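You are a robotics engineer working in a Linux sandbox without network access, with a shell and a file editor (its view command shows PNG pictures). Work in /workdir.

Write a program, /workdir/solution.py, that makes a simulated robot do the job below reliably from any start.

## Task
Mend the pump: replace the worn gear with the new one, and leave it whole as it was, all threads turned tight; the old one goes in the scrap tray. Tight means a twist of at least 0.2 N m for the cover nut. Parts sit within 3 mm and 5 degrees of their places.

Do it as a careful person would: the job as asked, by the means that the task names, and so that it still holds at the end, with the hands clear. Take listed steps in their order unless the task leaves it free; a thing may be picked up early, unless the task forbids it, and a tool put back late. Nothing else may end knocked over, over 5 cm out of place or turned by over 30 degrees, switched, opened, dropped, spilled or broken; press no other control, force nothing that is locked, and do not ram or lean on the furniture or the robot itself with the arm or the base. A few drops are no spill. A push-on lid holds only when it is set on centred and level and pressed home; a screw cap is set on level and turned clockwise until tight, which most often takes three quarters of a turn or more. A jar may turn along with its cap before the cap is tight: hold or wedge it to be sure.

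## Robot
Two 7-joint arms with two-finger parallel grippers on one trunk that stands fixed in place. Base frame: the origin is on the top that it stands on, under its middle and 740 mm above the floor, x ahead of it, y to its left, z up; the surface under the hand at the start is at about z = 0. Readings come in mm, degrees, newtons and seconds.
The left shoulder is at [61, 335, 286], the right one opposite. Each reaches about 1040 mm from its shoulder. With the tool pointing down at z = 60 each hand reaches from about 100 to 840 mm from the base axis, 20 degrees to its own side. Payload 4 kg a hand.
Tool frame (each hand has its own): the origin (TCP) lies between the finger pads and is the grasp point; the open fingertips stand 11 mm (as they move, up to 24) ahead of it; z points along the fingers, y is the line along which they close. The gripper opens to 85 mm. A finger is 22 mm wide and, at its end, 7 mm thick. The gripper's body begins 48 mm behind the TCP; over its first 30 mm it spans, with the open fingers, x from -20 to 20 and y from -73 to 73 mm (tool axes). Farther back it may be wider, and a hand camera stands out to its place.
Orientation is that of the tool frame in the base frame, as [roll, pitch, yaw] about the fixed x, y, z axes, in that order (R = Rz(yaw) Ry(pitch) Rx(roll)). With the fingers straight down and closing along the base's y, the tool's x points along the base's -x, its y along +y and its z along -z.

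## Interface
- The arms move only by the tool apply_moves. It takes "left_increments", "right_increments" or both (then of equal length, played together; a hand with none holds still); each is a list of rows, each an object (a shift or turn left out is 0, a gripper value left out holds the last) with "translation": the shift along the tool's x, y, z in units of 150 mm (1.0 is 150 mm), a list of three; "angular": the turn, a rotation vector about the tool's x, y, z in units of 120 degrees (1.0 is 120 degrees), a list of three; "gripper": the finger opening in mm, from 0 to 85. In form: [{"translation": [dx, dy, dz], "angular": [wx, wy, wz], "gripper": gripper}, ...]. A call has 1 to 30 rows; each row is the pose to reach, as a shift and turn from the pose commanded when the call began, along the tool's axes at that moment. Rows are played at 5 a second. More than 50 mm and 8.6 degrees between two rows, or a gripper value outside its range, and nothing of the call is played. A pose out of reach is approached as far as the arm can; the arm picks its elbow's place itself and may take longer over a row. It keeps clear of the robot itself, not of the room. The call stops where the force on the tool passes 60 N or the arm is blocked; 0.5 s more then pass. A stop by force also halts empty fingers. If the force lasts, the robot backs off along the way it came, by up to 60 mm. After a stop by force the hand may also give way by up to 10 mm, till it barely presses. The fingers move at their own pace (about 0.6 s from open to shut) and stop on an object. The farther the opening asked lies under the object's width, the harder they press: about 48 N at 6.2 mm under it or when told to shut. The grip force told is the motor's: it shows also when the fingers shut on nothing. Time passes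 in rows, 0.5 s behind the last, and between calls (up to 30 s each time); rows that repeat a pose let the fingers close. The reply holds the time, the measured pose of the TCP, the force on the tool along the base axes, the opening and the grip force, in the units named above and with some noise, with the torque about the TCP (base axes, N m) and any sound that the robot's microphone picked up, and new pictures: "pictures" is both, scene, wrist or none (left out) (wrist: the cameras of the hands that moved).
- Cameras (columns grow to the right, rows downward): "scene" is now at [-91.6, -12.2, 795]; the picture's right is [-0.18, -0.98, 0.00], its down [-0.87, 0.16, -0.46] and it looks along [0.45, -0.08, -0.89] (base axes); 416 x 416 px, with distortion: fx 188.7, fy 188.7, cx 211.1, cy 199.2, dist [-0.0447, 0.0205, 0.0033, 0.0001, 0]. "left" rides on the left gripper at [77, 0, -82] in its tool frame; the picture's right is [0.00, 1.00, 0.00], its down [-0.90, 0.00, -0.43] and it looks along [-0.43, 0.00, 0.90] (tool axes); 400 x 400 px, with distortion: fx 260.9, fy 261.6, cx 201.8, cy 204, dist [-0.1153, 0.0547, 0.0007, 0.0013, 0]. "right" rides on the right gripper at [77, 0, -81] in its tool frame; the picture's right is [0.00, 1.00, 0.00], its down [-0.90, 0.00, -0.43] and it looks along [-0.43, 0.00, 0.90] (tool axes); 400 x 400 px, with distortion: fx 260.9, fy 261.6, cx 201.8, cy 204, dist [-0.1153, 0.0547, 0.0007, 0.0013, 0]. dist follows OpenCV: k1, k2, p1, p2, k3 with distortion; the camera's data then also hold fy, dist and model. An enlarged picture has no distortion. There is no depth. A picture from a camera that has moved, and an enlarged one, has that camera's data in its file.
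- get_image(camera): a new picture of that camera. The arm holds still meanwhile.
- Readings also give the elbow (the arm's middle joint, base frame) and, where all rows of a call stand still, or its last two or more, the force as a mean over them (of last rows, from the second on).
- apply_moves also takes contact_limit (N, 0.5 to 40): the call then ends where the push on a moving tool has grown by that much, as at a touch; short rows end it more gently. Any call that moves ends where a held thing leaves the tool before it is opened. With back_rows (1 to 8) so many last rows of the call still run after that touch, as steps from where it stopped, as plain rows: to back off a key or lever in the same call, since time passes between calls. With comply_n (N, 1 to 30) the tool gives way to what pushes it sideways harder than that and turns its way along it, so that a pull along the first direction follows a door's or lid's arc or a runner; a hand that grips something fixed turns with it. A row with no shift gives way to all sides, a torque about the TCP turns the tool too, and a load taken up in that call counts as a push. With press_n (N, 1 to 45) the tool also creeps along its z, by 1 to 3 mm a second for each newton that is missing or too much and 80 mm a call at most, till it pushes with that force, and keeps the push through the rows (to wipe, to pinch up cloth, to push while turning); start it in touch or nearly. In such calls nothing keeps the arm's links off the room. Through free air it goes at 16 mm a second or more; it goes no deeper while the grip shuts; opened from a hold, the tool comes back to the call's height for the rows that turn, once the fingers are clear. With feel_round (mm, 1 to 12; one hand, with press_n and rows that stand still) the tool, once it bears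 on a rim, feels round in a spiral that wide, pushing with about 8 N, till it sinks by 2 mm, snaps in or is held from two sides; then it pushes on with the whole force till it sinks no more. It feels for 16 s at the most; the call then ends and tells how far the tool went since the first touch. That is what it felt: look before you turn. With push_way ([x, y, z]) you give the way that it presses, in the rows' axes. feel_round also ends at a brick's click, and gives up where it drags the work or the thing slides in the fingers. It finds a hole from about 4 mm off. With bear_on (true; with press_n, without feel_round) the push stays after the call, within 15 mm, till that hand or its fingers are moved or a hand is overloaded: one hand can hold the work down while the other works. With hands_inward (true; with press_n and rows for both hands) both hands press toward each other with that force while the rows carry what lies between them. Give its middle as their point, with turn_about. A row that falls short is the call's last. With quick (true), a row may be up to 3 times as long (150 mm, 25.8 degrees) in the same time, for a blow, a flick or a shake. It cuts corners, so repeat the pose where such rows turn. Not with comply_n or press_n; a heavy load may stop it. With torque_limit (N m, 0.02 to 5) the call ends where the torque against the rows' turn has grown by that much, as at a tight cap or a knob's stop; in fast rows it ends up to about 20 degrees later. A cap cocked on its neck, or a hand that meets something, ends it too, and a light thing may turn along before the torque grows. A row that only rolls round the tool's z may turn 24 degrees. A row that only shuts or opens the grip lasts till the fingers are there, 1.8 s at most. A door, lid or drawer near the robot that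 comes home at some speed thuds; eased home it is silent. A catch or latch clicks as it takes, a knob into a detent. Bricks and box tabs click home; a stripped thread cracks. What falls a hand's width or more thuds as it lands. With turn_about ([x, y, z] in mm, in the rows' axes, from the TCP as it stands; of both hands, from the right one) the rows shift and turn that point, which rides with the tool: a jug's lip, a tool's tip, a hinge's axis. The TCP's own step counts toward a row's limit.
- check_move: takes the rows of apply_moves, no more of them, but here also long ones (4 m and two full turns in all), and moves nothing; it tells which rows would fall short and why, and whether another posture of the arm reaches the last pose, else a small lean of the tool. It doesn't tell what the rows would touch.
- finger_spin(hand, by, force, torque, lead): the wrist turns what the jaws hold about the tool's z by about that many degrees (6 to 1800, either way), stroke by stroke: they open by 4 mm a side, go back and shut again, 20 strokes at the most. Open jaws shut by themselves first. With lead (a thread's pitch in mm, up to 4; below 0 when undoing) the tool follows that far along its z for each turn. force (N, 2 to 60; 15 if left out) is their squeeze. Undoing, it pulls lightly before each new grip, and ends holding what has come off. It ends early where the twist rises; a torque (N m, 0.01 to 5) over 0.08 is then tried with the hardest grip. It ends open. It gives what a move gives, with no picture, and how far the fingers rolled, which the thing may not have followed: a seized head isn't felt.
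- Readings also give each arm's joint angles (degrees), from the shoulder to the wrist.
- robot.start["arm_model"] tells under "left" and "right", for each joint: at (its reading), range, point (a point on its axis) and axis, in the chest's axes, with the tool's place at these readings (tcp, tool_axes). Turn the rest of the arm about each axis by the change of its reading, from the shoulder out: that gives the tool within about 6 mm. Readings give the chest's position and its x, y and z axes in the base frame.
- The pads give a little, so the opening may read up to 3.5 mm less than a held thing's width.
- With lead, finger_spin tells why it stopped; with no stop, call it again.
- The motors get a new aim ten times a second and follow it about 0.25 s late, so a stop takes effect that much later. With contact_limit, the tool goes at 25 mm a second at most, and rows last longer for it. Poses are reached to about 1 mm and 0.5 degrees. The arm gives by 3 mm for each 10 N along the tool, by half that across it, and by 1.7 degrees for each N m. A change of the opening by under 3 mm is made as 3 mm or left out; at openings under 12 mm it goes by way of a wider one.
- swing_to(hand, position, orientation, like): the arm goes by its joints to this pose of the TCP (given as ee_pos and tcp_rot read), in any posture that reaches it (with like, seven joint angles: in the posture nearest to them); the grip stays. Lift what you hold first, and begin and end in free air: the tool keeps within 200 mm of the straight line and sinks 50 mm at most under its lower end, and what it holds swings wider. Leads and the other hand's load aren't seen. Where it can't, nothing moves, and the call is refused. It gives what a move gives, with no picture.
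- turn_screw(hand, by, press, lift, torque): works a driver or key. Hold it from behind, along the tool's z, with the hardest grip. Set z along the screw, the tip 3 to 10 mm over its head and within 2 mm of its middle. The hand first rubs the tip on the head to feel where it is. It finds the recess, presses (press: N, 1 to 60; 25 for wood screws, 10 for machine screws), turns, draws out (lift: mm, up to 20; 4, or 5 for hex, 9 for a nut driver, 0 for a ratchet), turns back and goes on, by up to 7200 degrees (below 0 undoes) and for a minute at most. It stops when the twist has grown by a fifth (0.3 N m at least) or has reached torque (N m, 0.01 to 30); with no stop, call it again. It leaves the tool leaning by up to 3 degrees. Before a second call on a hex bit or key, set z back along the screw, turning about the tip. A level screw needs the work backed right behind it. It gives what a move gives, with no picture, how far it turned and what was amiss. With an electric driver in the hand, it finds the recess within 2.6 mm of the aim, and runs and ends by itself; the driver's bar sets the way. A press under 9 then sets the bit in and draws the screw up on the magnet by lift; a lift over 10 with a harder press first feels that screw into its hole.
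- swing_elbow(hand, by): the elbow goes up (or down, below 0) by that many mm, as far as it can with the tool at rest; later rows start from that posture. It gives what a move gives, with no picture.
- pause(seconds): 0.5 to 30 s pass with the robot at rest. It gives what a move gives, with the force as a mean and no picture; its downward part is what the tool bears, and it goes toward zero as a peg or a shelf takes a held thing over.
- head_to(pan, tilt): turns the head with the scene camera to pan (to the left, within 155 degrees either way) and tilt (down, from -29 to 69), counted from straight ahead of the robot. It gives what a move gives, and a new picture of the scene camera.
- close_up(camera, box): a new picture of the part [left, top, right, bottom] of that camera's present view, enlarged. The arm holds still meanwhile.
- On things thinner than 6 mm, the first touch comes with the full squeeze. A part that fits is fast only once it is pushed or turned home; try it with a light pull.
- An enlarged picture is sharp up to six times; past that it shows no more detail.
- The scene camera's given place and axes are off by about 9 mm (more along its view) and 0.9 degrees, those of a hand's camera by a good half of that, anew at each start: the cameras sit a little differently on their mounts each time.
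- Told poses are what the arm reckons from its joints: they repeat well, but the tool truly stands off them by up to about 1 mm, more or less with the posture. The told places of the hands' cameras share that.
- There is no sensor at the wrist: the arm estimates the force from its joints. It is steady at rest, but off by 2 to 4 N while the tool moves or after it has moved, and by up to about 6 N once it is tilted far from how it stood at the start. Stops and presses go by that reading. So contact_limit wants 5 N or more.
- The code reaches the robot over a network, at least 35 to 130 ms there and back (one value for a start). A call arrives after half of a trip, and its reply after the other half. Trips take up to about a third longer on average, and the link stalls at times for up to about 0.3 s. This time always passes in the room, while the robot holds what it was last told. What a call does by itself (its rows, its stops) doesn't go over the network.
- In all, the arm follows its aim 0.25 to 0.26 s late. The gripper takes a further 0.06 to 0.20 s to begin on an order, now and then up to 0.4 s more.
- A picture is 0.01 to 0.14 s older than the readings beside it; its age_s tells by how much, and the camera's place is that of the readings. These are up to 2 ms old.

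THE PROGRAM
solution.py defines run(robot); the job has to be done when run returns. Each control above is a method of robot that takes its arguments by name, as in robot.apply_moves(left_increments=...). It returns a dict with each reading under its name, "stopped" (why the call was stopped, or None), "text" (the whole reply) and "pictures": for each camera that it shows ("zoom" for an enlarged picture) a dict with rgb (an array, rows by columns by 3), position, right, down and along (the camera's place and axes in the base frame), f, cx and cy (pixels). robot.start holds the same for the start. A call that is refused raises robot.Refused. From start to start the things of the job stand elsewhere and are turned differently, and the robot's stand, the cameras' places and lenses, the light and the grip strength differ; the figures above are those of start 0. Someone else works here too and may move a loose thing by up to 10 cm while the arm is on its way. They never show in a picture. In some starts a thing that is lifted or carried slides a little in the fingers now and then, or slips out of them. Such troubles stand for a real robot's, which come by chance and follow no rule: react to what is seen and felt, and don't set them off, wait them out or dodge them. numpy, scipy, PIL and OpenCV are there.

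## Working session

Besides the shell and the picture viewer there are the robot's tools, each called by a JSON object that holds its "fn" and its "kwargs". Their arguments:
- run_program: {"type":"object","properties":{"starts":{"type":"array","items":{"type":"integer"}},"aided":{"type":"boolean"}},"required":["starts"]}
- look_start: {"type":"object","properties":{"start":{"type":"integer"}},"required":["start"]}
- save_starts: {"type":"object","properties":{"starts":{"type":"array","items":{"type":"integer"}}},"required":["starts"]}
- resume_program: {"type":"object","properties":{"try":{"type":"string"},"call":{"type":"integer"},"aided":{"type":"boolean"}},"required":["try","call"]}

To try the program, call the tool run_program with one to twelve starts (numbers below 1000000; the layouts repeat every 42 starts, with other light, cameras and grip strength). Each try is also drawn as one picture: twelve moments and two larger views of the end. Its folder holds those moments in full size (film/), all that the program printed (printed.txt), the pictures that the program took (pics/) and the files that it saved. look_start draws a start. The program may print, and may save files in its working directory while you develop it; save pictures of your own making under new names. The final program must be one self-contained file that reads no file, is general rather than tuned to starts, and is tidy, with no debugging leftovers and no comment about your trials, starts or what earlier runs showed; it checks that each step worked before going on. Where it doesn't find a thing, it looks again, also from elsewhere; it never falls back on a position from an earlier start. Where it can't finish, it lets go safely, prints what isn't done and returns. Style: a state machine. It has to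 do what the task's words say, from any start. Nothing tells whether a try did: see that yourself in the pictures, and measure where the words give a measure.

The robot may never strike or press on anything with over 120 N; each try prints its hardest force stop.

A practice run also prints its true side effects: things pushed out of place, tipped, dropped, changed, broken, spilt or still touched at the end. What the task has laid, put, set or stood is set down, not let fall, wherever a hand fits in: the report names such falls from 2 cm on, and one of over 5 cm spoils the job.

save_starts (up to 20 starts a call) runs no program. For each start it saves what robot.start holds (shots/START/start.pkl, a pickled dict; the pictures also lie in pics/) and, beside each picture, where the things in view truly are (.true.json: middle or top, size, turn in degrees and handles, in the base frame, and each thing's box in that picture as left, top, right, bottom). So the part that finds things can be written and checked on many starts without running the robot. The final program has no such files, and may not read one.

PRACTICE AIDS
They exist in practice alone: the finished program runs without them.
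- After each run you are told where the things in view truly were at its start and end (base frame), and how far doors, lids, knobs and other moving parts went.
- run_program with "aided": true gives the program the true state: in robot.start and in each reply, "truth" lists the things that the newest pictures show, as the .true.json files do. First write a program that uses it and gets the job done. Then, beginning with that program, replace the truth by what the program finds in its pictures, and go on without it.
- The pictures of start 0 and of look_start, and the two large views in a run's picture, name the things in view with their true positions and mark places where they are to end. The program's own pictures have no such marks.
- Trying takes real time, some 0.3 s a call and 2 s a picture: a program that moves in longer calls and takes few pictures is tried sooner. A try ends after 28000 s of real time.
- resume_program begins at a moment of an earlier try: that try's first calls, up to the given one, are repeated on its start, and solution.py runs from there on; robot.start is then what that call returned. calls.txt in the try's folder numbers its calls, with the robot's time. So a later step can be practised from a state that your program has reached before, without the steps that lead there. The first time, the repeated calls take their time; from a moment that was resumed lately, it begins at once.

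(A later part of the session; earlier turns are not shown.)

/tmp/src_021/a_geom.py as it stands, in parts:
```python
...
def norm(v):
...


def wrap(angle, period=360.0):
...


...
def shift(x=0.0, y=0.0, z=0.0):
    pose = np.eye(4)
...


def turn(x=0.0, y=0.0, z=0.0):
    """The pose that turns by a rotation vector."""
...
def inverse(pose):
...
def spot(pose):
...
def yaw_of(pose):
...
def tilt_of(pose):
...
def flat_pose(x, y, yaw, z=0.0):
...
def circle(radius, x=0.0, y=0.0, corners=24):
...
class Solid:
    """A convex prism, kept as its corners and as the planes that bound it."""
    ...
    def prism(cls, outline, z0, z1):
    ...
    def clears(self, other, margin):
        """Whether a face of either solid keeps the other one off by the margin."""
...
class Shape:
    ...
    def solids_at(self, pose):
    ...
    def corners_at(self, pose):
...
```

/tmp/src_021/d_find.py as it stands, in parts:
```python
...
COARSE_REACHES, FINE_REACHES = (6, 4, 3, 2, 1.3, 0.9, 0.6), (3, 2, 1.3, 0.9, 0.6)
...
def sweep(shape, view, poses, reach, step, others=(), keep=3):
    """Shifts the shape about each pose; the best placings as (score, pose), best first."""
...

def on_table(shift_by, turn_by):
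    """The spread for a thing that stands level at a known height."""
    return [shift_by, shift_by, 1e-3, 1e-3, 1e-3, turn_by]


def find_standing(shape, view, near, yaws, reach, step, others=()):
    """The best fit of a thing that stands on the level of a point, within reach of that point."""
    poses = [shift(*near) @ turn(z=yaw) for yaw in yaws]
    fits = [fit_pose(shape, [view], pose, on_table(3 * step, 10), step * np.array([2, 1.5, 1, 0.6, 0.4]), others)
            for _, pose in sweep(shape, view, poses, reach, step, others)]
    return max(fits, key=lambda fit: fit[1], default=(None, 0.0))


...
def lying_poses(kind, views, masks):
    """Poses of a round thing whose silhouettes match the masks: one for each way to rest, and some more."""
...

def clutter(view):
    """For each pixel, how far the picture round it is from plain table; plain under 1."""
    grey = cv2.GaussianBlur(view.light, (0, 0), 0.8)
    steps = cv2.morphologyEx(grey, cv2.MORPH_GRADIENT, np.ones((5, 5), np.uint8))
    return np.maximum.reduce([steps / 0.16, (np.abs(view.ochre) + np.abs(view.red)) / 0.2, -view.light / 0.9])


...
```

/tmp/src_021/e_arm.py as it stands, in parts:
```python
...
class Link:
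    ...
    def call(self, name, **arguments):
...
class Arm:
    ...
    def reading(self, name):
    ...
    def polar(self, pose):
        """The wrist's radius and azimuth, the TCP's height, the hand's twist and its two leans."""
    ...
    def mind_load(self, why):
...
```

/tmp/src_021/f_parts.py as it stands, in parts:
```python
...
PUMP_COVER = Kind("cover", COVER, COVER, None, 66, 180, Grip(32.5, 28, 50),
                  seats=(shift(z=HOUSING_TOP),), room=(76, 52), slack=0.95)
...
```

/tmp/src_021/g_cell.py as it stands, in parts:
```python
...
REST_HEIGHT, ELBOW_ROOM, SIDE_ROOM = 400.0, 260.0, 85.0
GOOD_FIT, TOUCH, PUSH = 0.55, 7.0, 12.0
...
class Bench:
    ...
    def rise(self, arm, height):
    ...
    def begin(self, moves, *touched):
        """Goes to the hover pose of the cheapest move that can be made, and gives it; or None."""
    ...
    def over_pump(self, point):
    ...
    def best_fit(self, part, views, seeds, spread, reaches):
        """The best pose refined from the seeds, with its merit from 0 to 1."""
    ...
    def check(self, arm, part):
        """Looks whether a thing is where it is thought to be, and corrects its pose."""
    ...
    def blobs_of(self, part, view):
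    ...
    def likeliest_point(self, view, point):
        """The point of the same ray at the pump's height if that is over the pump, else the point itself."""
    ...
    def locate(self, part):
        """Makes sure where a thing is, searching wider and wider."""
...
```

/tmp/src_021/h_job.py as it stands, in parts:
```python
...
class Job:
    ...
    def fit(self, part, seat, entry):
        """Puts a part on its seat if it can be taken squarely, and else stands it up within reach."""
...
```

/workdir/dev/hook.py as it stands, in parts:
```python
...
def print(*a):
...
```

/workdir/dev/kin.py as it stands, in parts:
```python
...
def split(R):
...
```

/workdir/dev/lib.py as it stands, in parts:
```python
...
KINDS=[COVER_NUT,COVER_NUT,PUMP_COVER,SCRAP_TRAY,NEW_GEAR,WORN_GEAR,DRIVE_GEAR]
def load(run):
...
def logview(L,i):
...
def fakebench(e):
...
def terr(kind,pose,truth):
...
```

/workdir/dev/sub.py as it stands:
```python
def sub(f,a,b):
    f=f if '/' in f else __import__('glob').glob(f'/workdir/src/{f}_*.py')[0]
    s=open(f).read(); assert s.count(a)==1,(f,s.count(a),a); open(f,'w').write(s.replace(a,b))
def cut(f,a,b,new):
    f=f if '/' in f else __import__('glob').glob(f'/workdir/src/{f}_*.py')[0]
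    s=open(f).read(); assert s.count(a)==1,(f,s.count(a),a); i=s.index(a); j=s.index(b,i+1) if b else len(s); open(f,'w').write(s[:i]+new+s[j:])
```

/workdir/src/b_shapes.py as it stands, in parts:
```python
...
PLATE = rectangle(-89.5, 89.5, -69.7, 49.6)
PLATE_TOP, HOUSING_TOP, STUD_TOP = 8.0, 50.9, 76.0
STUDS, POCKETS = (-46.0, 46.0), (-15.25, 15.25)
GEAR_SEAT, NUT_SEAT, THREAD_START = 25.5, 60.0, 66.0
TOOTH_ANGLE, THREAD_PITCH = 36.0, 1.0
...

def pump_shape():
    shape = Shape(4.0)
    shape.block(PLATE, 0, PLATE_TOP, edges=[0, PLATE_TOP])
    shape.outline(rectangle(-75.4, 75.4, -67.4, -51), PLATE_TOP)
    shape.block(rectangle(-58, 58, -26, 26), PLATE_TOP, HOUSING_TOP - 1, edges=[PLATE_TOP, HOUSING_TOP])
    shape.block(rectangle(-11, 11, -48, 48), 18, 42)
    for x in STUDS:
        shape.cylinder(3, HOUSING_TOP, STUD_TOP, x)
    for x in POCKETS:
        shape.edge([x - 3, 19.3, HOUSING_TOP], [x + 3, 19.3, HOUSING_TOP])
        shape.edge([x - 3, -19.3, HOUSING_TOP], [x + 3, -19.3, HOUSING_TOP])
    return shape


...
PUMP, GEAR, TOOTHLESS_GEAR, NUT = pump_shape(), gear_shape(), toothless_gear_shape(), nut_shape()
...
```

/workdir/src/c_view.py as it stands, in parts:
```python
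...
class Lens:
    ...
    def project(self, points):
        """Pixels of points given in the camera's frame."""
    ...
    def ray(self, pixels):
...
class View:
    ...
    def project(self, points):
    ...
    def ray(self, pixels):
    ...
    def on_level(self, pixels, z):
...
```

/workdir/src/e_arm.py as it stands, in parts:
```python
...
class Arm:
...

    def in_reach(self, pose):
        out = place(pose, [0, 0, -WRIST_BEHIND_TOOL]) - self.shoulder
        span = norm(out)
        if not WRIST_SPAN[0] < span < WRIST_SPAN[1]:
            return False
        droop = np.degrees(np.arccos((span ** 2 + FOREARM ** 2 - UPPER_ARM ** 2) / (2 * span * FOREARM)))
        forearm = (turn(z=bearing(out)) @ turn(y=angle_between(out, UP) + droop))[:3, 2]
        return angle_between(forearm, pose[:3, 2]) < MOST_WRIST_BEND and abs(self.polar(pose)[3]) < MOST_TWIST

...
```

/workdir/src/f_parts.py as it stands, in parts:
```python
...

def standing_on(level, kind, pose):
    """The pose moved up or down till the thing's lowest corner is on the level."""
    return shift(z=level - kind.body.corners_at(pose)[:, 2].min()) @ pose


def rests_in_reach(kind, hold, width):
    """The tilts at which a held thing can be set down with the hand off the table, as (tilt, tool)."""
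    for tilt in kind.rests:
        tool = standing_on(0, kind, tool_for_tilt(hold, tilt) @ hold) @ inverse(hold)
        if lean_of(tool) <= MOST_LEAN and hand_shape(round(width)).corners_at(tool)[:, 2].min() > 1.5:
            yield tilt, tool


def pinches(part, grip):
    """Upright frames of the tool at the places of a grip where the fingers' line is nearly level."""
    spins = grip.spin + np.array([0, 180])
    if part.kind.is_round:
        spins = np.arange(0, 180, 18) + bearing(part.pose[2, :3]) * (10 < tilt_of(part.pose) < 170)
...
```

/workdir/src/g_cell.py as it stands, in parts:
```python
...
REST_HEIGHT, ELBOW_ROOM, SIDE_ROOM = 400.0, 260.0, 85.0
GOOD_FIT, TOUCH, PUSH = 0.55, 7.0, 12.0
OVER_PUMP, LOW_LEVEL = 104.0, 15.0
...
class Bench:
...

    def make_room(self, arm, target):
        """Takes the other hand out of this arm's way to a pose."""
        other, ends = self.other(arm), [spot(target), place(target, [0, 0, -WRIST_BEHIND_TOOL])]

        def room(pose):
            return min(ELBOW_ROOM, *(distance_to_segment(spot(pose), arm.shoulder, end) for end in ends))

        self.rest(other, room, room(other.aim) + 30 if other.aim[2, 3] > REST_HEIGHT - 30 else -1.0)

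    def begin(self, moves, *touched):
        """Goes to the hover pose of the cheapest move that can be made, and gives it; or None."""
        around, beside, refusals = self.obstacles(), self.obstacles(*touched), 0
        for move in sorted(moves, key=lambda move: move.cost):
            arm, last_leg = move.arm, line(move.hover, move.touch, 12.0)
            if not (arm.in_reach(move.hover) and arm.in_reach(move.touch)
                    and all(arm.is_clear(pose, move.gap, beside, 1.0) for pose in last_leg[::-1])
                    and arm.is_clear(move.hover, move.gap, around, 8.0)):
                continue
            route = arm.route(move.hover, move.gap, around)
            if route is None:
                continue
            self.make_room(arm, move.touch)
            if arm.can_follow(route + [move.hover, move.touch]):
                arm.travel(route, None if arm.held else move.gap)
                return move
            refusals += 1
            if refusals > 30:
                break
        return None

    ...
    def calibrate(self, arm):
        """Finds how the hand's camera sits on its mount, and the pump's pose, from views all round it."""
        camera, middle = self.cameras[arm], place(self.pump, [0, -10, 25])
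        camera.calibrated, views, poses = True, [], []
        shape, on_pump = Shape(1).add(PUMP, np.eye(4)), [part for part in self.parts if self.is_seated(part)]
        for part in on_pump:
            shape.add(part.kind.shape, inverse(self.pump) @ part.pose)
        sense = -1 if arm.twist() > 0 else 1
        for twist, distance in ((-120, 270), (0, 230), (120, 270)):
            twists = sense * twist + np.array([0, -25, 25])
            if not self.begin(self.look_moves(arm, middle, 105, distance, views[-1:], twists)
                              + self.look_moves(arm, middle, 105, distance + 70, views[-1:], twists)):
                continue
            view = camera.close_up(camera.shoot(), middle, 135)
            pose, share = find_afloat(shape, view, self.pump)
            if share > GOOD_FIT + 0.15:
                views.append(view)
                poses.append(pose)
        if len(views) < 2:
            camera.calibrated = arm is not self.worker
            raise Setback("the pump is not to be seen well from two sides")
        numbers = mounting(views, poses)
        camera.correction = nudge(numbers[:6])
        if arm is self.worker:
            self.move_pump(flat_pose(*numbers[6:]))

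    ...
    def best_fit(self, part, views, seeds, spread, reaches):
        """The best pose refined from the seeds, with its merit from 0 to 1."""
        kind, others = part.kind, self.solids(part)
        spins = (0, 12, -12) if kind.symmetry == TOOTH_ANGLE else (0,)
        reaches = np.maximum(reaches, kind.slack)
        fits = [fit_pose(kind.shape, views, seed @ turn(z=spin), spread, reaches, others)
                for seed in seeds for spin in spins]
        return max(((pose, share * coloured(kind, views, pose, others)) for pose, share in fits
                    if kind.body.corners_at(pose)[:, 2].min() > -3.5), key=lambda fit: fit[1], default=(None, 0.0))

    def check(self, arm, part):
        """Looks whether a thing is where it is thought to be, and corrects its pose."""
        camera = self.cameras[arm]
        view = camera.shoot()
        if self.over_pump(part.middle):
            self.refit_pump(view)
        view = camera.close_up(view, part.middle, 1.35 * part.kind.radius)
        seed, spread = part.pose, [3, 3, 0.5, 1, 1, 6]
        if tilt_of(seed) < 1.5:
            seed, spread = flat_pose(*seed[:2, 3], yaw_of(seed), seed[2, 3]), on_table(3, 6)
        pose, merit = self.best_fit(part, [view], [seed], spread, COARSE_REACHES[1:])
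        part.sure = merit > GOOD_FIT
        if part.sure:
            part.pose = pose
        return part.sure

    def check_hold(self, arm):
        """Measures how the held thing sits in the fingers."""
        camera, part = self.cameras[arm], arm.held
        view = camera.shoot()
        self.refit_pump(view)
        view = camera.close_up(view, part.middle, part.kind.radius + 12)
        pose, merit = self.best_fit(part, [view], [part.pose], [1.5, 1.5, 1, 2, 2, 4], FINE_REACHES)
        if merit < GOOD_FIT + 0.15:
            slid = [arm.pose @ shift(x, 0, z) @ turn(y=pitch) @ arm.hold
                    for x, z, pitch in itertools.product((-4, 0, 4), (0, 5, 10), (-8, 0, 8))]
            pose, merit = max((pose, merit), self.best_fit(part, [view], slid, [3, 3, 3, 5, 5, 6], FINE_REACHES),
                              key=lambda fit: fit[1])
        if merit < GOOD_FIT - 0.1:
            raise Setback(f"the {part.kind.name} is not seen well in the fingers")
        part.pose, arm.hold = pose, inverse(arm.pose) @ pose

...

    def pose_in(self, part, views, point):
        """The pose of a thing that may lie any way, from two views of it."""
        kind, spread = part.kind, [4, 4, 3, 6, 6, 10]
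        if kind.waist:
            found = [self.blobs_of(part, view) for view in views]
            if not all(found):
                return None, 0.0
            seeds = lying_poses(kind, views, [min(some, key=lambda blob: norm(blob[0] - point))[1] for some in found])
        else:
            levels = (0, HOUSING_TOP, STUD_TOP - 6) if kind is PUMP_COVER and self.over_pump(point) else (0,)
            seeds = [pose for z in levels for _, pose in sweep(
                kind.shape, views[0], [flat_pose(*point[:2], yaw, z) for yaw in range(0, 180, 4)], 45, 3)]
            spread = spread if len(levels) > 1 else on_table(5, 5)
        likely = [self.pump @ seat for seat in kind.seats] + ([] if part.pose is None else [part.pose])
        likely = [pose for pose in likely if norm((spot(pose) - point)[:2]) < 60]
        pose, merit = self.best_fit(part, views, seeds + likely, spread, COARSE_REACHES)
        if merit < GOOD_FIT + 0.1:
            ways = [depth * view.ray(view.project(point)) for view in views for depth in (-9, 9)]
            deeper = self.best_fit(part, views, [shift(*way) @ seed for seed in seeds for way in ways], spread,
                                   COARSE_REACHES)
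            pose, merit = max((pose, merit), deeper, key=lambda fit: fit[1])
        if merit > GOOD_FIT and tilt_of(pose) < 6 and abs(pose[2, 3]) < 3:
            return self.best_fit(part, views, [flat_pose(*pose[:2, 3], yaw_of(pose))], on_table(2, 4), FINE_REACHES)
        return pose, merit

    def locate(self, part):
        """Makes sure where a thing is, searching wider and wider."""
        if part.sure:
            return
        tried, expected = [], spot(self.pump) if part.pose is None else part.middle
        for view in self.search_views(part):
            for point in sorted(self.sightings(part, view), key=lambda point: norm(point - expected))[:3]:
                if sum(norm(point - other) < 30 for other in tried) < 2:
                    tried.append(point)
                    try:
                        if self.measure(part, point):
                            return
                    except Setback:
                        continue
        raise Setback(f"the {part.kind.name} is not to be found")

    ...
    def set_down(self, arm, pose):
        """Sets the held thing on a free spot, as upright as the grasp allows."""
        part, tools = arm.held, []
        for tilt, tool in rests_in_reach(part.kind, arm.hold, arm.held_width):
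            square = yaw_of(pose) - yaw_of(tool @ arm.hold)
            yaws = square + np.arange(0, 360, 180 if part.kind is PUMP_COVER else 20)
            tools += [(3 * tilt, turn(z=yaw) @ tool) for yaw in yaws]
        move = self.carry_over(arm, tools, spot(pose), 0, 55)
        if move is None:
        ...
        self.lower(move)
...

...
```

```bash
cd /workdir; python3 - <<'E'
exec(open('dev/sub.py').read())
cut('g','    def pose_in(self','    def locate(self','''    def seeds(self, part, views, point):
        """Lists of poses from which to fit a thing that is seen near a point, the likeliest first."""
        kind = part.kind
        for poses in ([self.pump @ seat for seat in kind.seats], [] if part.pose is None else [part.pose]):
            yield [pose for pose in poses if norm((spot(pose) - point)[:2]) < 60]
        if kind.is_round:
            found = [self.blobs_of(part, view) for view in views]
            if all(found):
                masks = [min(some, key=lambda blob: norm(blob[0] - point))[1] for some in found]
                poses = lying_poses(kind, views, masks)
                yield poses
                yield [shift(*(depth * view.ray(view.project(point)))) @ pose
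                       for pose in poses for view in views for depth in (-9, 9)]
        elif kind is PUMP_COVER:
            levels = (0, HOUSING_TOP, STUD_TOP - 6) if self.over_pump(point) else (0,)
            yield resting_poses(kind, views[0], point, levels, [turn(), turn(x=180)], 3)
            leanings = [turn(x=roll) for roll in range(22, 180, 22)] + [turn(y=pitch) for pitch in (15, 30, 150, 165)]
            yield resting_poses(kind, views[0], point, levels[:2], leanings, 1)
        else:
            yield resting_poses(kind, views[0], point, (0,), [turn()], 3)

    def pose_in(self, part, views, point):
        """The pose of a thing that may lie any way, from two views of it, with its merit."""
        best, spread = (None, 0.0), on_table(5, 5) if part is self.tray else [4, 4, 3, 6, 6, 10]
        for seeds in self.seeds(part, views, point):
            best = max(best, self.best_fit(part, views, seeds, spread, COARSE_REACHES), key=merit_of)
            if merit_of(best) > SURE_FIT:
                break
        pose, merit = best
        if merit > GOOD_FIT and tilt_of(pose) < 6 and abs(pose[2, 3]) < 3:
            standing = self.best_fit(part, views, [flat_pose(*pose[:2, 3], yaw_of(pose))], on_table(2, 4), FINE_REACHES)
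            if merit_of(standing) > merit - 0.1:
                return standing
        return best

''')
sub('g','GOOD_FIT, TOUCH, PUSH = 0.55, 7.0, 12.0','POOR_FIT, GOOD_FIT, SURE_FIT = 0.45, 0.55, 0.7\nTOUCH, PUSH = 7.0, 12.0')
sub('g','if share > GOOD_FIT + 0.15:','if share > SURE_FIT:')
sub('g','if merit < GOOD_FIT + 0.15:','if merit < SURE_FIT:')
sub('g','if merit < GOOD_FIT - 0.1:','if merit < POOR_FIT:')
sub('g','''                    if kind.body.corners_at(pose)[:, 2].min() > -3.5), key=lambda fit: fit[1], default=(None, 0.0))
''','''                    if self.has_room(kind, pose)), key=merit_of, default=(None, 0.0))

    def has_room(self, kind, pose, play=3.5):
        """Whether a thing could be at a pose without sticking in the table or the pump."""
        body, on_pump = kind.body.solids_at(pose), inverse(self.pump) @ pose
        if kind.symmetry == TOOTH_ANGLE and any(norm((spot(on_pump) - spot(seat))[:2]) < 15 for seat in kind.seats):
            return min(solid.low[2] for solid in body) > GEAR_SEAT - play
        blocks = PUMP.solids_at(self.pump)[:PUMP_BLOCKS]
        return all(solid.low[2] > -play and all(solid.clears(block, -play) for block in blocks) for solid in body)
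''')
sub('g','''self.best_fit(part, [view], slid, [3, 3, 3, 5, 5, 6], FINE_REACHES),
                              key=lambda fit: fit[1])''','''self.best_fit(part, [view], slid, [3, 3, 3, 5, 5, 6], FINE_REACHES),
                              key=merit_of)''')
s=open('src/d_find.py').read().replace('key=lambda fit: fit[1]','key=merit_of'); open('src/d_find.py','w').write(s)
sub('d','def on_table(shift_by','''def merit_of(fit):
    return fit[1]


def on_table(shift_by''')
sub('d','def clutter(view):','''def standing_on(level, kind, pose):
    """The pose moved up or down till the thing's lowest corner is on the level."""
    return shift(z=level - kind.body.corners_at(pose)[:, 2].min()) @ pose


def resting_poses(kind, view, point, levels, attitudes, keep):
    """For each level and attitude, the poses near a point that match a view's edges best."""
    found = []
    for level, attitude in itertools.product(levels, attitudes):
        upright = abs(attitude[2, 2]) > 0.999
        pose = standing_on(level, kind, attitude)
        poses = [flat_pose(*point[:2], yaw) @ pose for yaw in (range(0, 180, 4) if upright else range(0, 360, 8))]
        found += sweep(kind.shape, view, poses, *((45, 3) if upright else (60, 4)), keep=keep)
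    return [pose for _, pose in found]


def clutter(view):''')
cut('f','def standing_on','def rests_in_reach','')
sub('b','PLATE_TOP, HOUSING_TOP, STUD_TOP = 8.0, 50.9, 76.0','PLATE_TOP, HOUSING_TOP, STUD_TOP = 8.0, 50.9, 76.0\nPUMP_BLOCKS = 3')
sub('b','''def pump_shape():
''','''def pump_shape():
    """The pump's first solids are its blocks: the plate, the housing and the ports."""
''')
sub('g','''            square = yaw_of(pose) - yaw_of(tool @ arm.hold)
            yaws = square + np.arange(0, 360, 180 if part.kind is PUMP_COVER else 20)
            tools += [(3 * tilt, turn(z=yaw) @ tool) for yaw in yaws]
''','''            square = turn(z=yaw_of(pose) - yaw_of(tool @ arm.hold)) @ tool
            tools += [(3 * tilt + 4 * abs(wrap(yaw, 180)) * (not part.kind.is_round), turn(z=yaw) @ square)
                      for yaw in range(0, 360, 20)]
''')
# posture
sub('e','''    def in_reach(self, pose):''','''    def is_wound_up(self):
        """Whether the first joint faces away from the wrist, which soon brings it to its end."""
        return abs(wrap(self.reading("joint angles")[0] + self.outward * self.polar(self.aim)[1])) > 100

    def unwind(self):
        """Changes to the plain posture, with the elbow up, for the hand's present pose."""
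        _, azimuth, _, twist, _, _ = self.polar(self.aim)
        self.link.call("swing_to", hand=self.side, position=self.reading("ee_pos"), orientation=self.reading("tcp_rot"),
                       like=[-self.outward * azimuth, 20, 0, 80, 0, 80, -self.outward * twist])
        self.aim = self.pose
        self.mind_load(None)

    def in_reach(self, pose):''')
sub('g','''            refusals += 1
''','''            if self.unwind(arm):
                return self.begin(moves, *touched)
            refusals += 1
''')
sub('g','''    def make_room(self''','''    def unwind(self, arm):
        """Gets an arm out of a wound-up posture, high above the bench; tells whether it did."""
        if not arm.is_wound_up():
            return False
        self.rise(arm, REST_HEIGHT - 50)
        arm.unwind()
        return not arm.is_wound_up()

    def make_room(self''')
E
cat > dev/t18.py <<'E'
# replay two-view measures with the point that was measured
exec(open('/workdir/dev/lib.py').read())
import time,re
only=sys.argv[1]
for s in sys.argv[2:]:
    L=load(s); n=0
    for l in open(f'/workdir/runs/{s}/log.txt'):
        m=re.search(r'measure (.*?) \[(.*?)\] (\w+) \[(\d+), (\d+)\] ([\d.]+)',l)
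        if not m or (only!='all' and m[1]!=only): continue
        ids=(int(m[4]),int(m[5])); f=[f for f in L['fits'] if tuple(f[1])==ids][0]
        if KINDS[f[0]].name!=m[1]: continue
        n+=1
        if n>9: break
        vs=[logview(L,i) for i in ids]; b=fakebench(vs[-1].e); part=b.parts[f[0]]
        b.posts=[Solid.prism(circle(48,61,y,8),0,340) for y in (335,-335)]+[Solid.prism(circle(45,corners=8),0,400)]
        t=time.time(); point=np.array(m[2].split(),float)
        if part.kind.tint: point=b.likeliest_point(vs[1],vs[1].on_level(vs[1].lens.size/2,15))
        pose,mm=b.pose_in(part,vs,point)
        print(s[4:],part.kind.name,ids,'%s>%.2f'%(m[6],mm),terr(part.kind,pose,vs[-1].e['truth']),'%.1fs'%(time.time()-t),flush=True)
E
(python3 dev/t18.py cover 021_start{16,20,23,24,25,28} > /tmp/o1 2>&1 &  python3 dev/t18.py cover 021_start{31,32,34,35,40} 020_start9 > /tmp/o2 2>&1; wait); cat /tmp/o1 /tmp/o2
```

```text
start16 cover (32, 34) 0.28>0.90 err [ 0.55 -1.27 -0.22] dyaw 0.4 tilt 178.6/180 1.6s
start16 cover (36, 38) 0.46>0.90 err [ 0.53 -0.93  0.35] dyaw 0.4 tilt 179.8/180 1.6s
start16 cover (40, 42) 0.69>0.48 err [138.04  -7.01  64.87] dyaw -23.0 tilt 15.8/180 15.7s
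start16 cover (48, 50) 0.72>0.55 err [139.21 -23.12  50.35] dyaw -22.8 tilt 174.8/180 16.2s
start16 cover (56, 58) 0.67>0.45 err [102.97 -25.97  64.1 ] dyaw -21.9 tilt 107.4/180 15.3s
start16 cover (64, 66) 0.70>0.55 err [139.22 -23.31  49.52] dyaw -22.8 tilt 174.6/180 16.4s
start16 cover (72, 74) 0.68>0.47 err [ 89.54 -36.17  65.82] dyaw -23.1 tilt 72.7/180 15.4s
start16 cover (80, 82) 0.71>0.55 err [139.23 -23.01  50.36] dyaw -22.9 tilt 174.6/180 15.9s
start16 cover (88, 90) 0.66>0.44 err [ 89.43 -24.69  64.89] dyaw -21.0 tilt 71.9/180 15.7s
start20 cover (32, 34) 0.81>0.81 err [ 0.21  0.05 -0.25] dyaw -0.9 tilt 0.3/0 0.1s
start20 cover (40, 42) 0.84>0.84 err [-0.52  1.1   0.18] dyaw -0.5 tilt 0.3/0 0.1s
start23 cover (37, 39) 0.71>0.82 err [-1.21 -0.4   0.  ] dyaw 0.1 tilt 0.0/0 1.6s
start24 cover (34, 36) 0.78>0.78 err [-1.34  0.66 -0.  ] dyaw -0.7 tilt 0.0/0 1.5s
start24 cover (84, 86) 0.75>0.75 err [-0.88  0.12  0.21] dyaw -0.3 tilt 0.3/0 0.1s
start25 cover (109, 111) 0.69>0.68 err [-0.3  -1.13 -0.  ] dyaw -0.2 tilt 0.0/0 7.8s
start25 cover (116, 118) 0.67>0.36 err [-205.04   21.97   60.14] dyaw 26.7 tilt 12.5/180 16.2s
start25 cover (123, 125) 1.00>0.35 err [-177.69   14.5    51.08] dyaw 24.4 tilt 173.4/180 16.3s
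start25 cover (130, 132) 0.52>0.40 err [-154.03   22.6    64.14] dyaw 26.9 tilt 102.6/180 16.0s
start25 cover (134, 136) 0.35>0.86 err [ 0.43 -0.64  0.5 ] dyaw 0.1 tilt 179.3/180 1.6s
start25 cover (140, 142) 0.85>0.40 err [-200.5    24.4    61.16] dyaw 27.0 tilt 14.8/180 15.9s
start25 cover (147, 149) 1.00>0.43 err [-176.99   15.11   49.21] dyaw 27.2 tilt 174.6/180 16.3s
start25 cover (154, 156) 0.36>0.36 err [-154.29   34.25   64.56] dyaw 27.2 tilt 102.7/180 16.1s
start25 cover (158, 160) 0.43>0.90 err [0.18 0.05 0.35] dyaw 0.2 tilt 178.6/180 1.5s
start28 cover (34, 36) 1.00>0.85 err [-0.89 -1.15  0.08] dyaw -0.1 tilt 0.1/0 0.1s
start28 cover (41, 43) 1.00>0.84 err [-1.18 -1.33  0.58] dyaw -0.1 tilt 0.2/0 0.1s
start28 cover (48, 50) 1.00>0.84 err [-1.01 -1.21  0.39] dyaw -0.1 tilt 0.2/0 0.1s
start28 cover (55, 57) 1.00>0.84 err [-1.06 -0.97  0.5 ] dyaw -0.1 tilt 0.2/0 0.1s
start28 cover (62, 64) 0.96>0.85 err [-1.22 -0.93  0.14] dyaw -0.1 tilt 0.2/0 0.1s
start28 cover (69, 71) 1.00>0.84 err [-1.15 -1.14  0.01] dyaw -0.1 tilt 0.2/0 0.1s
start28 cover (76, 78) 1.00>0.86 err [-1.05 -1.22  0.43] dyaw -0.1 tilt 0.2/0 0.1s
start28 cover (83, 85) 1.00>0.85 err [-1.01 -1.23  0.32] dyaw -0.1 tilt 0.2/0 0.1s
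start28 cover (90, 92) 1.00>0.84 err [-0.73 -0.93  0.32] dyaw -0.1 tilt 0.2/0 0.1s
start31 cover (37, 39) 0.84>0.84 err [ 0.42 -0.11  0.27] dyaw -0.6 tilt 0.3/0 0.1s
start32 cover (39, 41) 0.75>0.75 err [ 0.51 -0.12 -0.  ] dyaw -0.3 tilt 0.0/0 1.7s
start34 cover (35, 37) 0.84>0.84 err [-0.26 -0.37  0.46] dyaw -0.0 tilt 0.5/0 0.1s
start34 cover (134, 136) 0.63>0.75 err [ 0.33  0.27 -0.3 ] dyaw 0.1 tilt 8.8/9 1.6s
start35 cover (34, 36) 0.63>0.80 err [ 0.06 -1.2   0.74] dyaw -0.0 tilt 9.9/9 7.5s
start35 cover (89, 91) 0.81>0.81 err [-0.13  0.2   0.  ] dyaw 0.4 tilt 0.0/0 1.7s
start35 cover (95, 97) 0.81>0.81 err [-0.53 -0.37 -0.  ] dyaw 0.3 tilt 0.0/0 0.2s
start35 cover (101, 103) 0.82>0.82 err [-0.65 -0.    0.  ] dyaw 0.3 tilt 0.0/0 0.2s
start35 cover (107, 109) 0.82>0.82 err [-0.41 -0.23  0.  ] dyaw 0.3 tilt 0.0/0 0.2s
start35 cover (113, 115) 0.81>0.81 err [-0.55 -0.25 -0.  ] dyaw 0.3 tilt 0.0/0 0.2s
start35 cover (119, 121) 0.81>0.81 err [-0.68 -0.17  0.  ] dyaw 0.3 tilt 0.0/0 0.2s
start35 cover (125, 127) 0.81>0.81 err [-0.66  0.11  0.  ] dyaw 0.3 tilt 0.0/0 0.2s
start35 cover (131, 133) 0.80>0.80 err [-0.43 -0.23  0.  ] dyaw 0.3 tilt 0.0/0 0.2s
start40 cover (34, 36) 0.69>0.83 err [-1.12 -0.04  0.33] dyaw -0.0 tilt 0.1/0 0.1s
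start40 cover (41, 43) 0.86>0.86 err [-0.9  -0.27  0.36] dyaw -0.1 tilt 0.2/0 0.1s
start40 cover (94, 96) 0.82>0.82 err [-0.96  0.13  0.  ] dyaw -0.2 tilt 0.0/0 1.8s
start9 cover (61, 63) 0.83>0.83 err [ 0.63  0.38 -0.  ] dyaw -0.3 tilt 0.0/0 1.6s
```

```bash
cd /workdir; python3 - <<'E'
exec(open('dev/sub.py').read())
cut('g','    def has_room(self','    def check(self','''    def has_room(self, kind, pose, play=3.5):
        """Whether a thing could be at a pose without sticking in the table or the pump."""
        for seat in kind.seats:
            x, y, z = spot(inverse(self.pump @ seat) @ pose)
            if np.hypot(x, y) < 15 and z > -play and tilt_of(pose) < 60:
                return True
        pump = PUMP.solids_at(self.pump)
        return all(solid.low[2] > -play and all(solid.clears(other, -play) for other in pump)
                   for solid in kind.body.solids_at(pose))

''')
sub('b','\nPUMP_BLOCKS = 3','')
sub('b','''    """The pump's first solids are its blocks: the plate, the housing and the ports."""\n''','')
E
(python3 dev/t18.py all 021_start{16,20,23,24,25,28} > /tmp/o1 2>&1 &  python3 dev/t18.py all 021_start{31,32,34,35,38,40} 020_start{9,17} > /tmp/o2 2>&1; wait); cat /tmp/o1 /tmp/o2 | cut -c1-110
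```

```text
start16 new gear (14, 16) 0.83>0.83 err [ 0.51 -1.42 -0.5 ] dyaw 0.2 tilt 0.0/0 6.5s
start16 cover (32, 34) 0.28>0.90 err [ 0.55 -1.27 -0.22] dyaw 0.4 tilt 178.6/180 1.8s
start16 cover (36, 38) 0.46>0.90 err [ 0.53 -0.93  0.35] dyaw 0.4 tilt 179.8/180 1.7s
start16 cover (40, 42) 0.69>0.48 err [138.04  -7.01  64.87] dyaw -23.0 tilt 15.8/180 16.3s
start16 cover (48, 50) 0.72>0.48 err [140.17 -23.56  68.18] dyaw -22.9 tilt 4.8/180 15.7s
start16 cover (56, 58) 0.67>0.45 err [102.97 -25.97  64.1 ] dyaw -21.9 tilt 107.4/180 16.0s
start16 cover (64, 66) 0.70>0.46 err [147.38 -23.94  69.44] dyaw -22.9 tilt 5.0/180 15.4s
start16 cover (72, 74) 0.68>0.47 err [ 89.54 -36.17  65.82] dyaw -23.1 tilt 72.7/180 15.6s
start16 cover (80, 82) 0.71>0.45 err [140.23 -24.35  68.27] dyaw -22.8 tilt 4.8/180 15.8s
start20 new gear (14, 16) 0.90>0.90 err [ 0.2   0.57 -0.5 ] dyaw -0.8 tilt 0.0/0 6.2s
start20 cover (32, 34) 0.81>0.81 err [ 0.21  0.05 -0.25] dyaw -0.9 tilt 0.3/0 0.1s
start20 cover (40, 42) 0.84>0.84 err [-0.52  1.1   0.18] dyaw -0.5 tilt 0.3/0 0.1s
start20 scrap tray (52, 54) 0.93>0.92 err [0.11 1.15 0.  ] dyaw -0.5 tilt 0.0/0 0.7s
start20 worn gear (59, 67) 0.88>0.88 err [0.58 0.29 1.55] dyaw 11.3 tilt 123.8/124 5.8s
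start20 worn gear (72, 74) 0.90>0.90 err [ 0.93 -0.25  1.49] dyaw -13.1 tilt 124.0/124 0.7s
start20 worn gear (79, 81) 0.90>0.90 err [ 0.61 -0.13  1.63] dyaw -13.1 tilt 124.1/124 0.7s
start20 worn gear (86, 88) 0.91>0.91 err [0.41 0.32 1.73] dyaw -13.2 tilt 124.1/124 0.7s
start20 worn gear (93, 95) 0.91>0.91 err [0.71 0.34 1.7 ] dyaw -13.1 tilt 124.1/124 0.7s
start23 new gear (16, 18) 0.85>0.85 err [-0.1  -0.08 -0.5 ] dyaw 0.5 tilt 0.0/0 6.4s
start23 cover nut (29, 31) 0.87>0.87 err [-0.68 -0.62 -0.05] dyaw 2.5 tilt 72.1/73 1.3s
start23 cover (37, 39) 0.71>0.82 err [-1.21 -0.4   0.  ] dyaw 0.1 tilt 0.0/0 1.9s
start23 scrap tray (44, 46) 0.78>0.78 err [-1.11 -1.09 -0.  ] dyaw 0.0 tilt 0.0/0 0.7s
start23 worn gear (51, 53) 0.85>0.85 err [-1.97 -0.1   1.8 ] dyaw -0.2 tilt 123.6/124 6.0s
start23 new gear (69, 71) 0.90>0.90 err [-0.72 -0.59 -0.5 ] dyaw 0.3 tilt 0.0/0 6.6s
start23 new gear (80, 82) 0.90>0.90 err [-0.25 -0.59 -0.5 ] dyaw -0.3 tilt 0.0/0 6.2s
start23 cover nut (102, 104) 0.84>0.95 err [-1.14 -0.37 -2.08] dyaw -3.0 tilt 0.4/0 1.7s
start23 cover nut (116, 118) 0.92>0.90 err [-1.07 -0.75 -0.8 ] dyaw 3.4 tilt 71.5/71 0.1s
start24 new gear (14, 16) 0.87>0.87 err [-0.59 -0.56 -0.5 ] dyaw -0.6 tilt 0.0/0 6.3s
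start24 cover nut (21, 23) 0.83>0.83 err [-0.1   0.93 -1.68] dyaw -6.0 tilt 179.1/180 1.3s
start24 cover (34, 36) 0.78>0.78 err [-1.34  0.66 -0.  ] dyaw -0.7 tilt 0.0/0 1.6s
start24 scrap tray (41, 43) 0.93>0.94 err [-1.12  0.79  0.  ] dyaw -0.4 tilt 0.0/0 0.7s
start24 worn gear (48, 50) 0.78>0.78 err [-0.71  0.45 -0.77] dyaw -7.4 tilt 0.5/0 0.6s
start24 new gear (66, 68) 0.90>0.90 err [-0.34 -2.24 -0.5 ] dyaw -0.5 tilt 0.0/0 6.7s
start24 cover (84, 86) 0.75>0.75 err [-0.88  0.12  0.21] dyaw -0.3 tilt 0.3/0 0.1s
start24 cover nut (89, 91) 0.86>0.86 err [-0.98  0.52 -1.47] dyaw -6.0 tilt 179.2/180 0.1s
start24 cover nut (94, 96) 0.86>0.86 err [-0.97  0.46 -1.61] dyaw -6.0 tilt 179.1/180 0.1s
start25 new gear (14, 16) 0.85>0.85 err [ 0.3  -0.54 -0.5 ] dyaw -0.3 tilt 0.0/0 6.4s
start25 cover nut (21, 23) 0.80>0.80 err [ 1.07  0.06 -1.05] dyaw -6.0 tilt 178.1/180 1.2s
start25 cover nut (28, 30) 0.00>0.00 no truth 3.2s
start25 cover nut (34, 36) 0.00>0.00 no truth 3.0s
start25 cover nut (38, 40) 0.81>0.81 err [ 0.49 -1.37 -1.1 ] dyaw 3.4 tilt 69.6/71 1.3s
start25 scrap tray (50, 52) 1.00>1.00 err [-0.35 -0.25  0.  ] dyaw 0.0 tilt 0.0/0 0.8s
start25 worn gear (57, 59) 0.87>0.87 err [ 0.86 -0.91  0.52] dyaw -12.0 tilt 42.8/43 6.3s
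start25 new gear (74, 76) 0.81>0.81 err [0.49 1.16 1.57] dyaw -0.3 tilt 124.3/124 5.5s
start25 new gear (85, 87) 0.89>0.89 err [ 0.78 -0.84  1.1 ] dyaw -8.2 tilt 40.9/41 0.6s
start28 new gear (14, 16) 0.89>0.89 err [-0.75 -0.8  -0.5 ] dyaw 0.3 tilt 0.0/0 6.3s
start28 cover nut (26, 28) 0.82>0.82 err [-0.43 -0.7  -0.5 ] dyaw 6.0 tilt 0.0/0 1.4s
start28 cover (34, 36) 1.00>0.85 err [-0.89 -1.15  0.08] dyaw -0.1 tilt 0.1/0 0.1s
start28 cover (41, 43) 1.00>0.84 err [-1.18 -1.33  0.58] dyaw -0.1 tilt 0.2/0 0.1s
start28 cover (48, 50) 1.00>0.84 err [-1.01 -1.21  0.39] dyaw -0.1 tilt 0.2/0 0.1s
start28 cover (55, 57) 1.00>0.84 err [-1.06 -0.97  0.5 ] dyaw -0.1 tilt 0.2/0 0.1s
start28 cover (62, 64) 0.96>0.85 err [-1.22 -0.93  0.14] dyaw -0.1 tilt 0.2/0 0.1s
start28 cover (69, 71) 1.00>0.84 err [-1.15 -1.14  0.01] dyaw -0.1 tilt 0.2/0 0.1s
start28 cover (76, 78) 1.00>0.86 err [-1.05 -1.22  0.43] dyaw -0.1 tilt 0.2/0 0.1s
start31 new gear (14, 16) 0.87>0.87 err [ 0.37 -0.28 -0.5 ] dyaw -0.2 tilt 0.0/0 6.2s
start31 cover nut (22, 24) 0.78>0.78 err [ 0.54 -0.14  0.66] dyaw 6.3 tilt 71.4/71 1.6s
start31 cover nut (29, 31) 0.87>0.87 err [ 0.42  0.37 -0.5 ] dyaw -6.0 tilt 0.0/0 1.5s
start31 cover (37, 39) 0.84>0.84 err [ 0.42 -0.11  0.27] dyaw -0.6 tilt 0.3/0 0.1s
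start31 scrap tray (49, 51) 1.00>1.00 err [-0.53  0.26  0.  ] dyaw -0.4 tilt 0.0/0 0.7s
start31 worn gear (56, 58) 0.86>0.86 err [-0.05 -0.43  1.46] dyaw 13.3 tilt 124.0/124 6.2s
start31 new gear (93, 95) 0.18>0.20 err [  573.63 -1285.82   764.78] dyaw 6.0 tilt 127.5/124 29.0s
start31 new gear (93, 95) 0.18>0.20 err [  573.63 -1285.82   764.78] dyaw 6.0 tilt 127.5/124 28.1s
start31 new gear (112, 114) 0.23>0.24 no truth 27.7s
start32 new gear (14, 16) 0.87>0.87 err [ 0.71 -0.16 -0.5 ] dyaw 0.1 tilt 0.0/0 6.3s
start32 cover nut (26, 28) 0.92>0.92 err [ 0.28 -0.2  -1.39] dyaw 1.9 tilt 0.7/0 0.2s
start32 cover (39, 41) 0.75>0.75 err [ 0.51 -0.12 -0.  ] dyaw -0.3 tilt 0.0/0 1.6s
start32 scrap tray (46, 48) 1.00>1.00 err [-0.43 -0.02  0.  ] dyaw -0.1 tilt 0.0/0 0.7s
start32 worn gear (53, 55) 0.86>0.86 err [1.72 0.71 0.55] dyaw -2.1 tilt 43.0/43 6.0s
start32 new gear (70, 72) 0.83>0.83 err [1.12 0.71 0.45] dyaw -1.8 tilt 42.5/43 7.0s
start34 new gear (15, 17) 0.88>0.88 err [ 0.46  0.27 -0.5 ] dyaw 0.1 tilt 0.0/0 6.4s
start34 cover nut (27, 29) 0.89>0.89 err [-0.22  0.32 -1.53] dyaw 3.0 tilt 178.7/180 1.2s
start34 cover (35, 37) 0.84>0.84 err [-0.26 -0.37  0.46] dyaw -0.0 tilt 0.5/0 0.2s
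start34 scrap tray (47, 49) 0.91>0.91 err [-0.29  0.24 -0.  ] dyaw -0.0 tilt 0.0/0 0.7s
start34 worn gear (54, 56) 0.92>0.90 err [ 0.04  0.   -0.31] dyaw -0.3 tilt 1.2/0 0.6s
start34 worn gear (61, 63) 0.92>0.89 err [ 0.15  0.01 -0.34] dyaw -0.1 tilt 1.3/0 0.6s
start34 worn gear (68, 70) 0.92>0.90 err [-0.07  0.49 -0.34] dyaw -0.3 tilt 1.5/0 0.6s
start34 worn gear (75, 77) 0.95>0.92 err [0.42 1.22 0.19] dyaw -0.4 tilt 0.4/0 0.6s
start34 worn gear (82, 84) 0.93>0.86 err [-0.01  0.54 -0.69] dyaw 5.0 tilt 0.4/0 0.6s
start35 new gear (14, 16) 0.89>0.89 err [ 0.02 -0.97 -0.5 ] dyaw 0.1 tilt 0.0/0 6.1s
start35 cover nut (26, 28) 0.93>0.93 err [ 0.73  0.42 -0.5 ] dyaw 1.0 tilt 0.0/0 1.3s
start35 cover (34, 36) 0.63>0.80 err [ 0.06 -1.2   0.74] dyaw -0.0 tilt 9.9/9 7.4s
start35 scrap tray (41, 43) 1.00>1.00 err [ 0.14 -1.24  0.  ] dyaw 0.0 tilt 0.0/0 0.9s
start35 worn gear (48, 50) 0.87>0.87 err [-0.18 -0.64  0.68] dyaw -13.7 tilt 44.0/43 6.0s
start35 new gear (65, 67) 0.88>0.88 err [ 1.57 -0.97  1.28] dyaw -0.5 tilt 42.4/43 5.7s
start35 cover (89, 91) 0.81>0.81 err [-0.13  0.2   0.  ] dyaw 0.4 tilt 0.0/0 1.7s
start35 cover (95, 97) 0.81>0.81 err [-0.53 -0.37 -0.  ] dyaw 0.3 tilt 0.0/0 0.2s
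start35 cover (101, 103) 0.82>0.82 err [-0.65 -0.    0.  ] dyaw 0.3 tilt 0.0/0 0.2s
start38 new gear (16, 18) 0.90>0.90 err [-0.6  0.8 -0.5] dyaw -0.6 tilt 0.0/0 6.2s
start38 cover nut (23, 25) 0.93>0.93 err [ 0.29 -0.26 -0.69] dyaw -4.0 tilt 0.7/0 2.2s
start38 cover nut (32, 34) 0.91>0.91 err [-1.06  1.42 -1.26] dyaw -2.0 tilt 0.9/0 4.3s
start38 cover nut (41, 43) 0.96>0.96 err [-1.    0.14 -1.35] dyaw -1.0 tilt 1.4/0 1.5s
start38 cover nut (50, 52) 0.92>0.92 err [-1.28  0.19 -1.95] dyaw -1.3 tilt 1.0/0 0.2s
start38 cover nut (59, 61) 0.94>0.92 err [-1.03  0.55 -2.33] dyaw 6.6 tilt 0.9/0 0.2s
start38 cover nut (68, 70) 0.97>0.97 err [-0.88  1.02 -2.6 ] dyaw -1.8 tilt 1.1/0 0.2s
start38 cover nut (77, 79) 0.93>0.93 err [-1.3   0.58 -1.92] dyaw -7.3 tilt 1.1/0 0.2s
start38 cover nut (86, 88) 0.97>0.97 err [-0.52  1.79 -3.07] dyaw 4.0 tilt 1.8/0 1.3s
start40 new gear (14, 16) 0.90>0.90 err [-0.22 -1.1  -0.5 ] dyaw -0.3 tilt 0.0/0 6.4s
start40 cover nut (26, 28) 0.84>0.84 err [-0.99  0.27 -0.28] dyaw 2.8 tilt 69.6/71 1.2s
start40 cover (34, 36) 0.69>0.83 err [-1.12 -0.04  0.33] dyaw -0.0 tilt 0.1/0 0.1s
start40 cover (41, 43) 0.86>0.86 err [-0.9  -0.27  0.36] dyaw -0.1 tilt 0.2/0 0.1s
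start40 scrap tray (53, 55) 0.88>0.88 err [-1.6   1.29  0.  ] dyaw -0.1 tilt 0.0/0 0.7s
start40 worn gear (60, 62) 0.85>0.85 err [-0.85 -1.   -0.36] dyaw 5.9 tilt 0.3/0 0.5s
start40 new gear (78, 80) 0.85>0.85 err [-0.78 -1.   -0.5 ] dyaw -0.4 tilt 0.0/0 6.8s
start40 cover (94, 96) 0.82>0.82 err [-0.96  0.13  0.  ] dyaw -0.2 tilt 0.0/0 1.7s
start40 cover nut (114, 116) 0.81>0.81 err [-0.74 -0.11  0.53] dyaw -4.5 tilt 90.8/90 1.3s
start9 new gear (16, 18) 0.86>0.86 err [ 1.12 -0.27 -0.5 ] dyaw 0.1 tilt 0.0/0 6.2s
start9 scrap tray (38, 40) 0.75>0.99 err [-0.45 -0.13 -0.  ] dyaw 0.2 tilt 0.0/0 0.7s
start9 cover (61, 63) 0.83>0.83 err [ 0.63  0.38 -0.  ] dyaw -0.3 tilt 0.0/0 1.6s
start9 cover nut (92, 94) 0.96>0.96 err [ 0.22  0.41 -0.97] dyaw -3.9 tilt 0.7/0 0.2s
start9 cover nut (99, 101) 0.91>0.91 err [ 0.16 -0.12 -1.82] dyaw -6.2 tilt 70.4/71 1.3s
start9 cover nut (107, 109) 0.89>0.89 err [ 0.24 -0.5  -0.92] dyaw 5.6 tilt 71.5/71 0.1s
start9 cover nut (125, 127) 0.93>0.93 err [ 0.41  0.15 -0.6 ] dyaw -2.8 tilt 0.5/0 0.2s
start17 new gear (14, 16) 0.88>0.88 err [-0.19 -0.18 -0.5 ] dyaw -0.3 tilt 0.0/0 5.8s
start17 scrap tray (36, 38) 0.88>0.90 err [-0.57 -0.73  0.  ] dyaw 0.1 tilt 0.0/0 0.7s
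start17 worn gear (43, 51) 0.83>0.83 err [-0.24 -0.12  1.55] dyaw -13.1 tilt 90.2/90 5.9s
start17 cover nut (78, 80) 0.31>0.84 err [-0.16 -0.1  -0.5 ] dyaw -3.0 tilt 0.0/0 1.4s
start17 cover nut (84, 86) 0.77>0.77 err [-0.39 -0.29 -0.5 ] dyaw -3.0 tilt 0.0/0 1.3s
start17 cover nut (97, 99) 0.90>0.90 err [-0.44 -0.09  0.13] dyaw 3.1 tilt 1.6/0 0.2s
start17 cover nut (110, 112) 0.91>0.91 err [-0.28  0.01 -0.67] dyaw -2.0 tilt 1.5/0 0.2s
```

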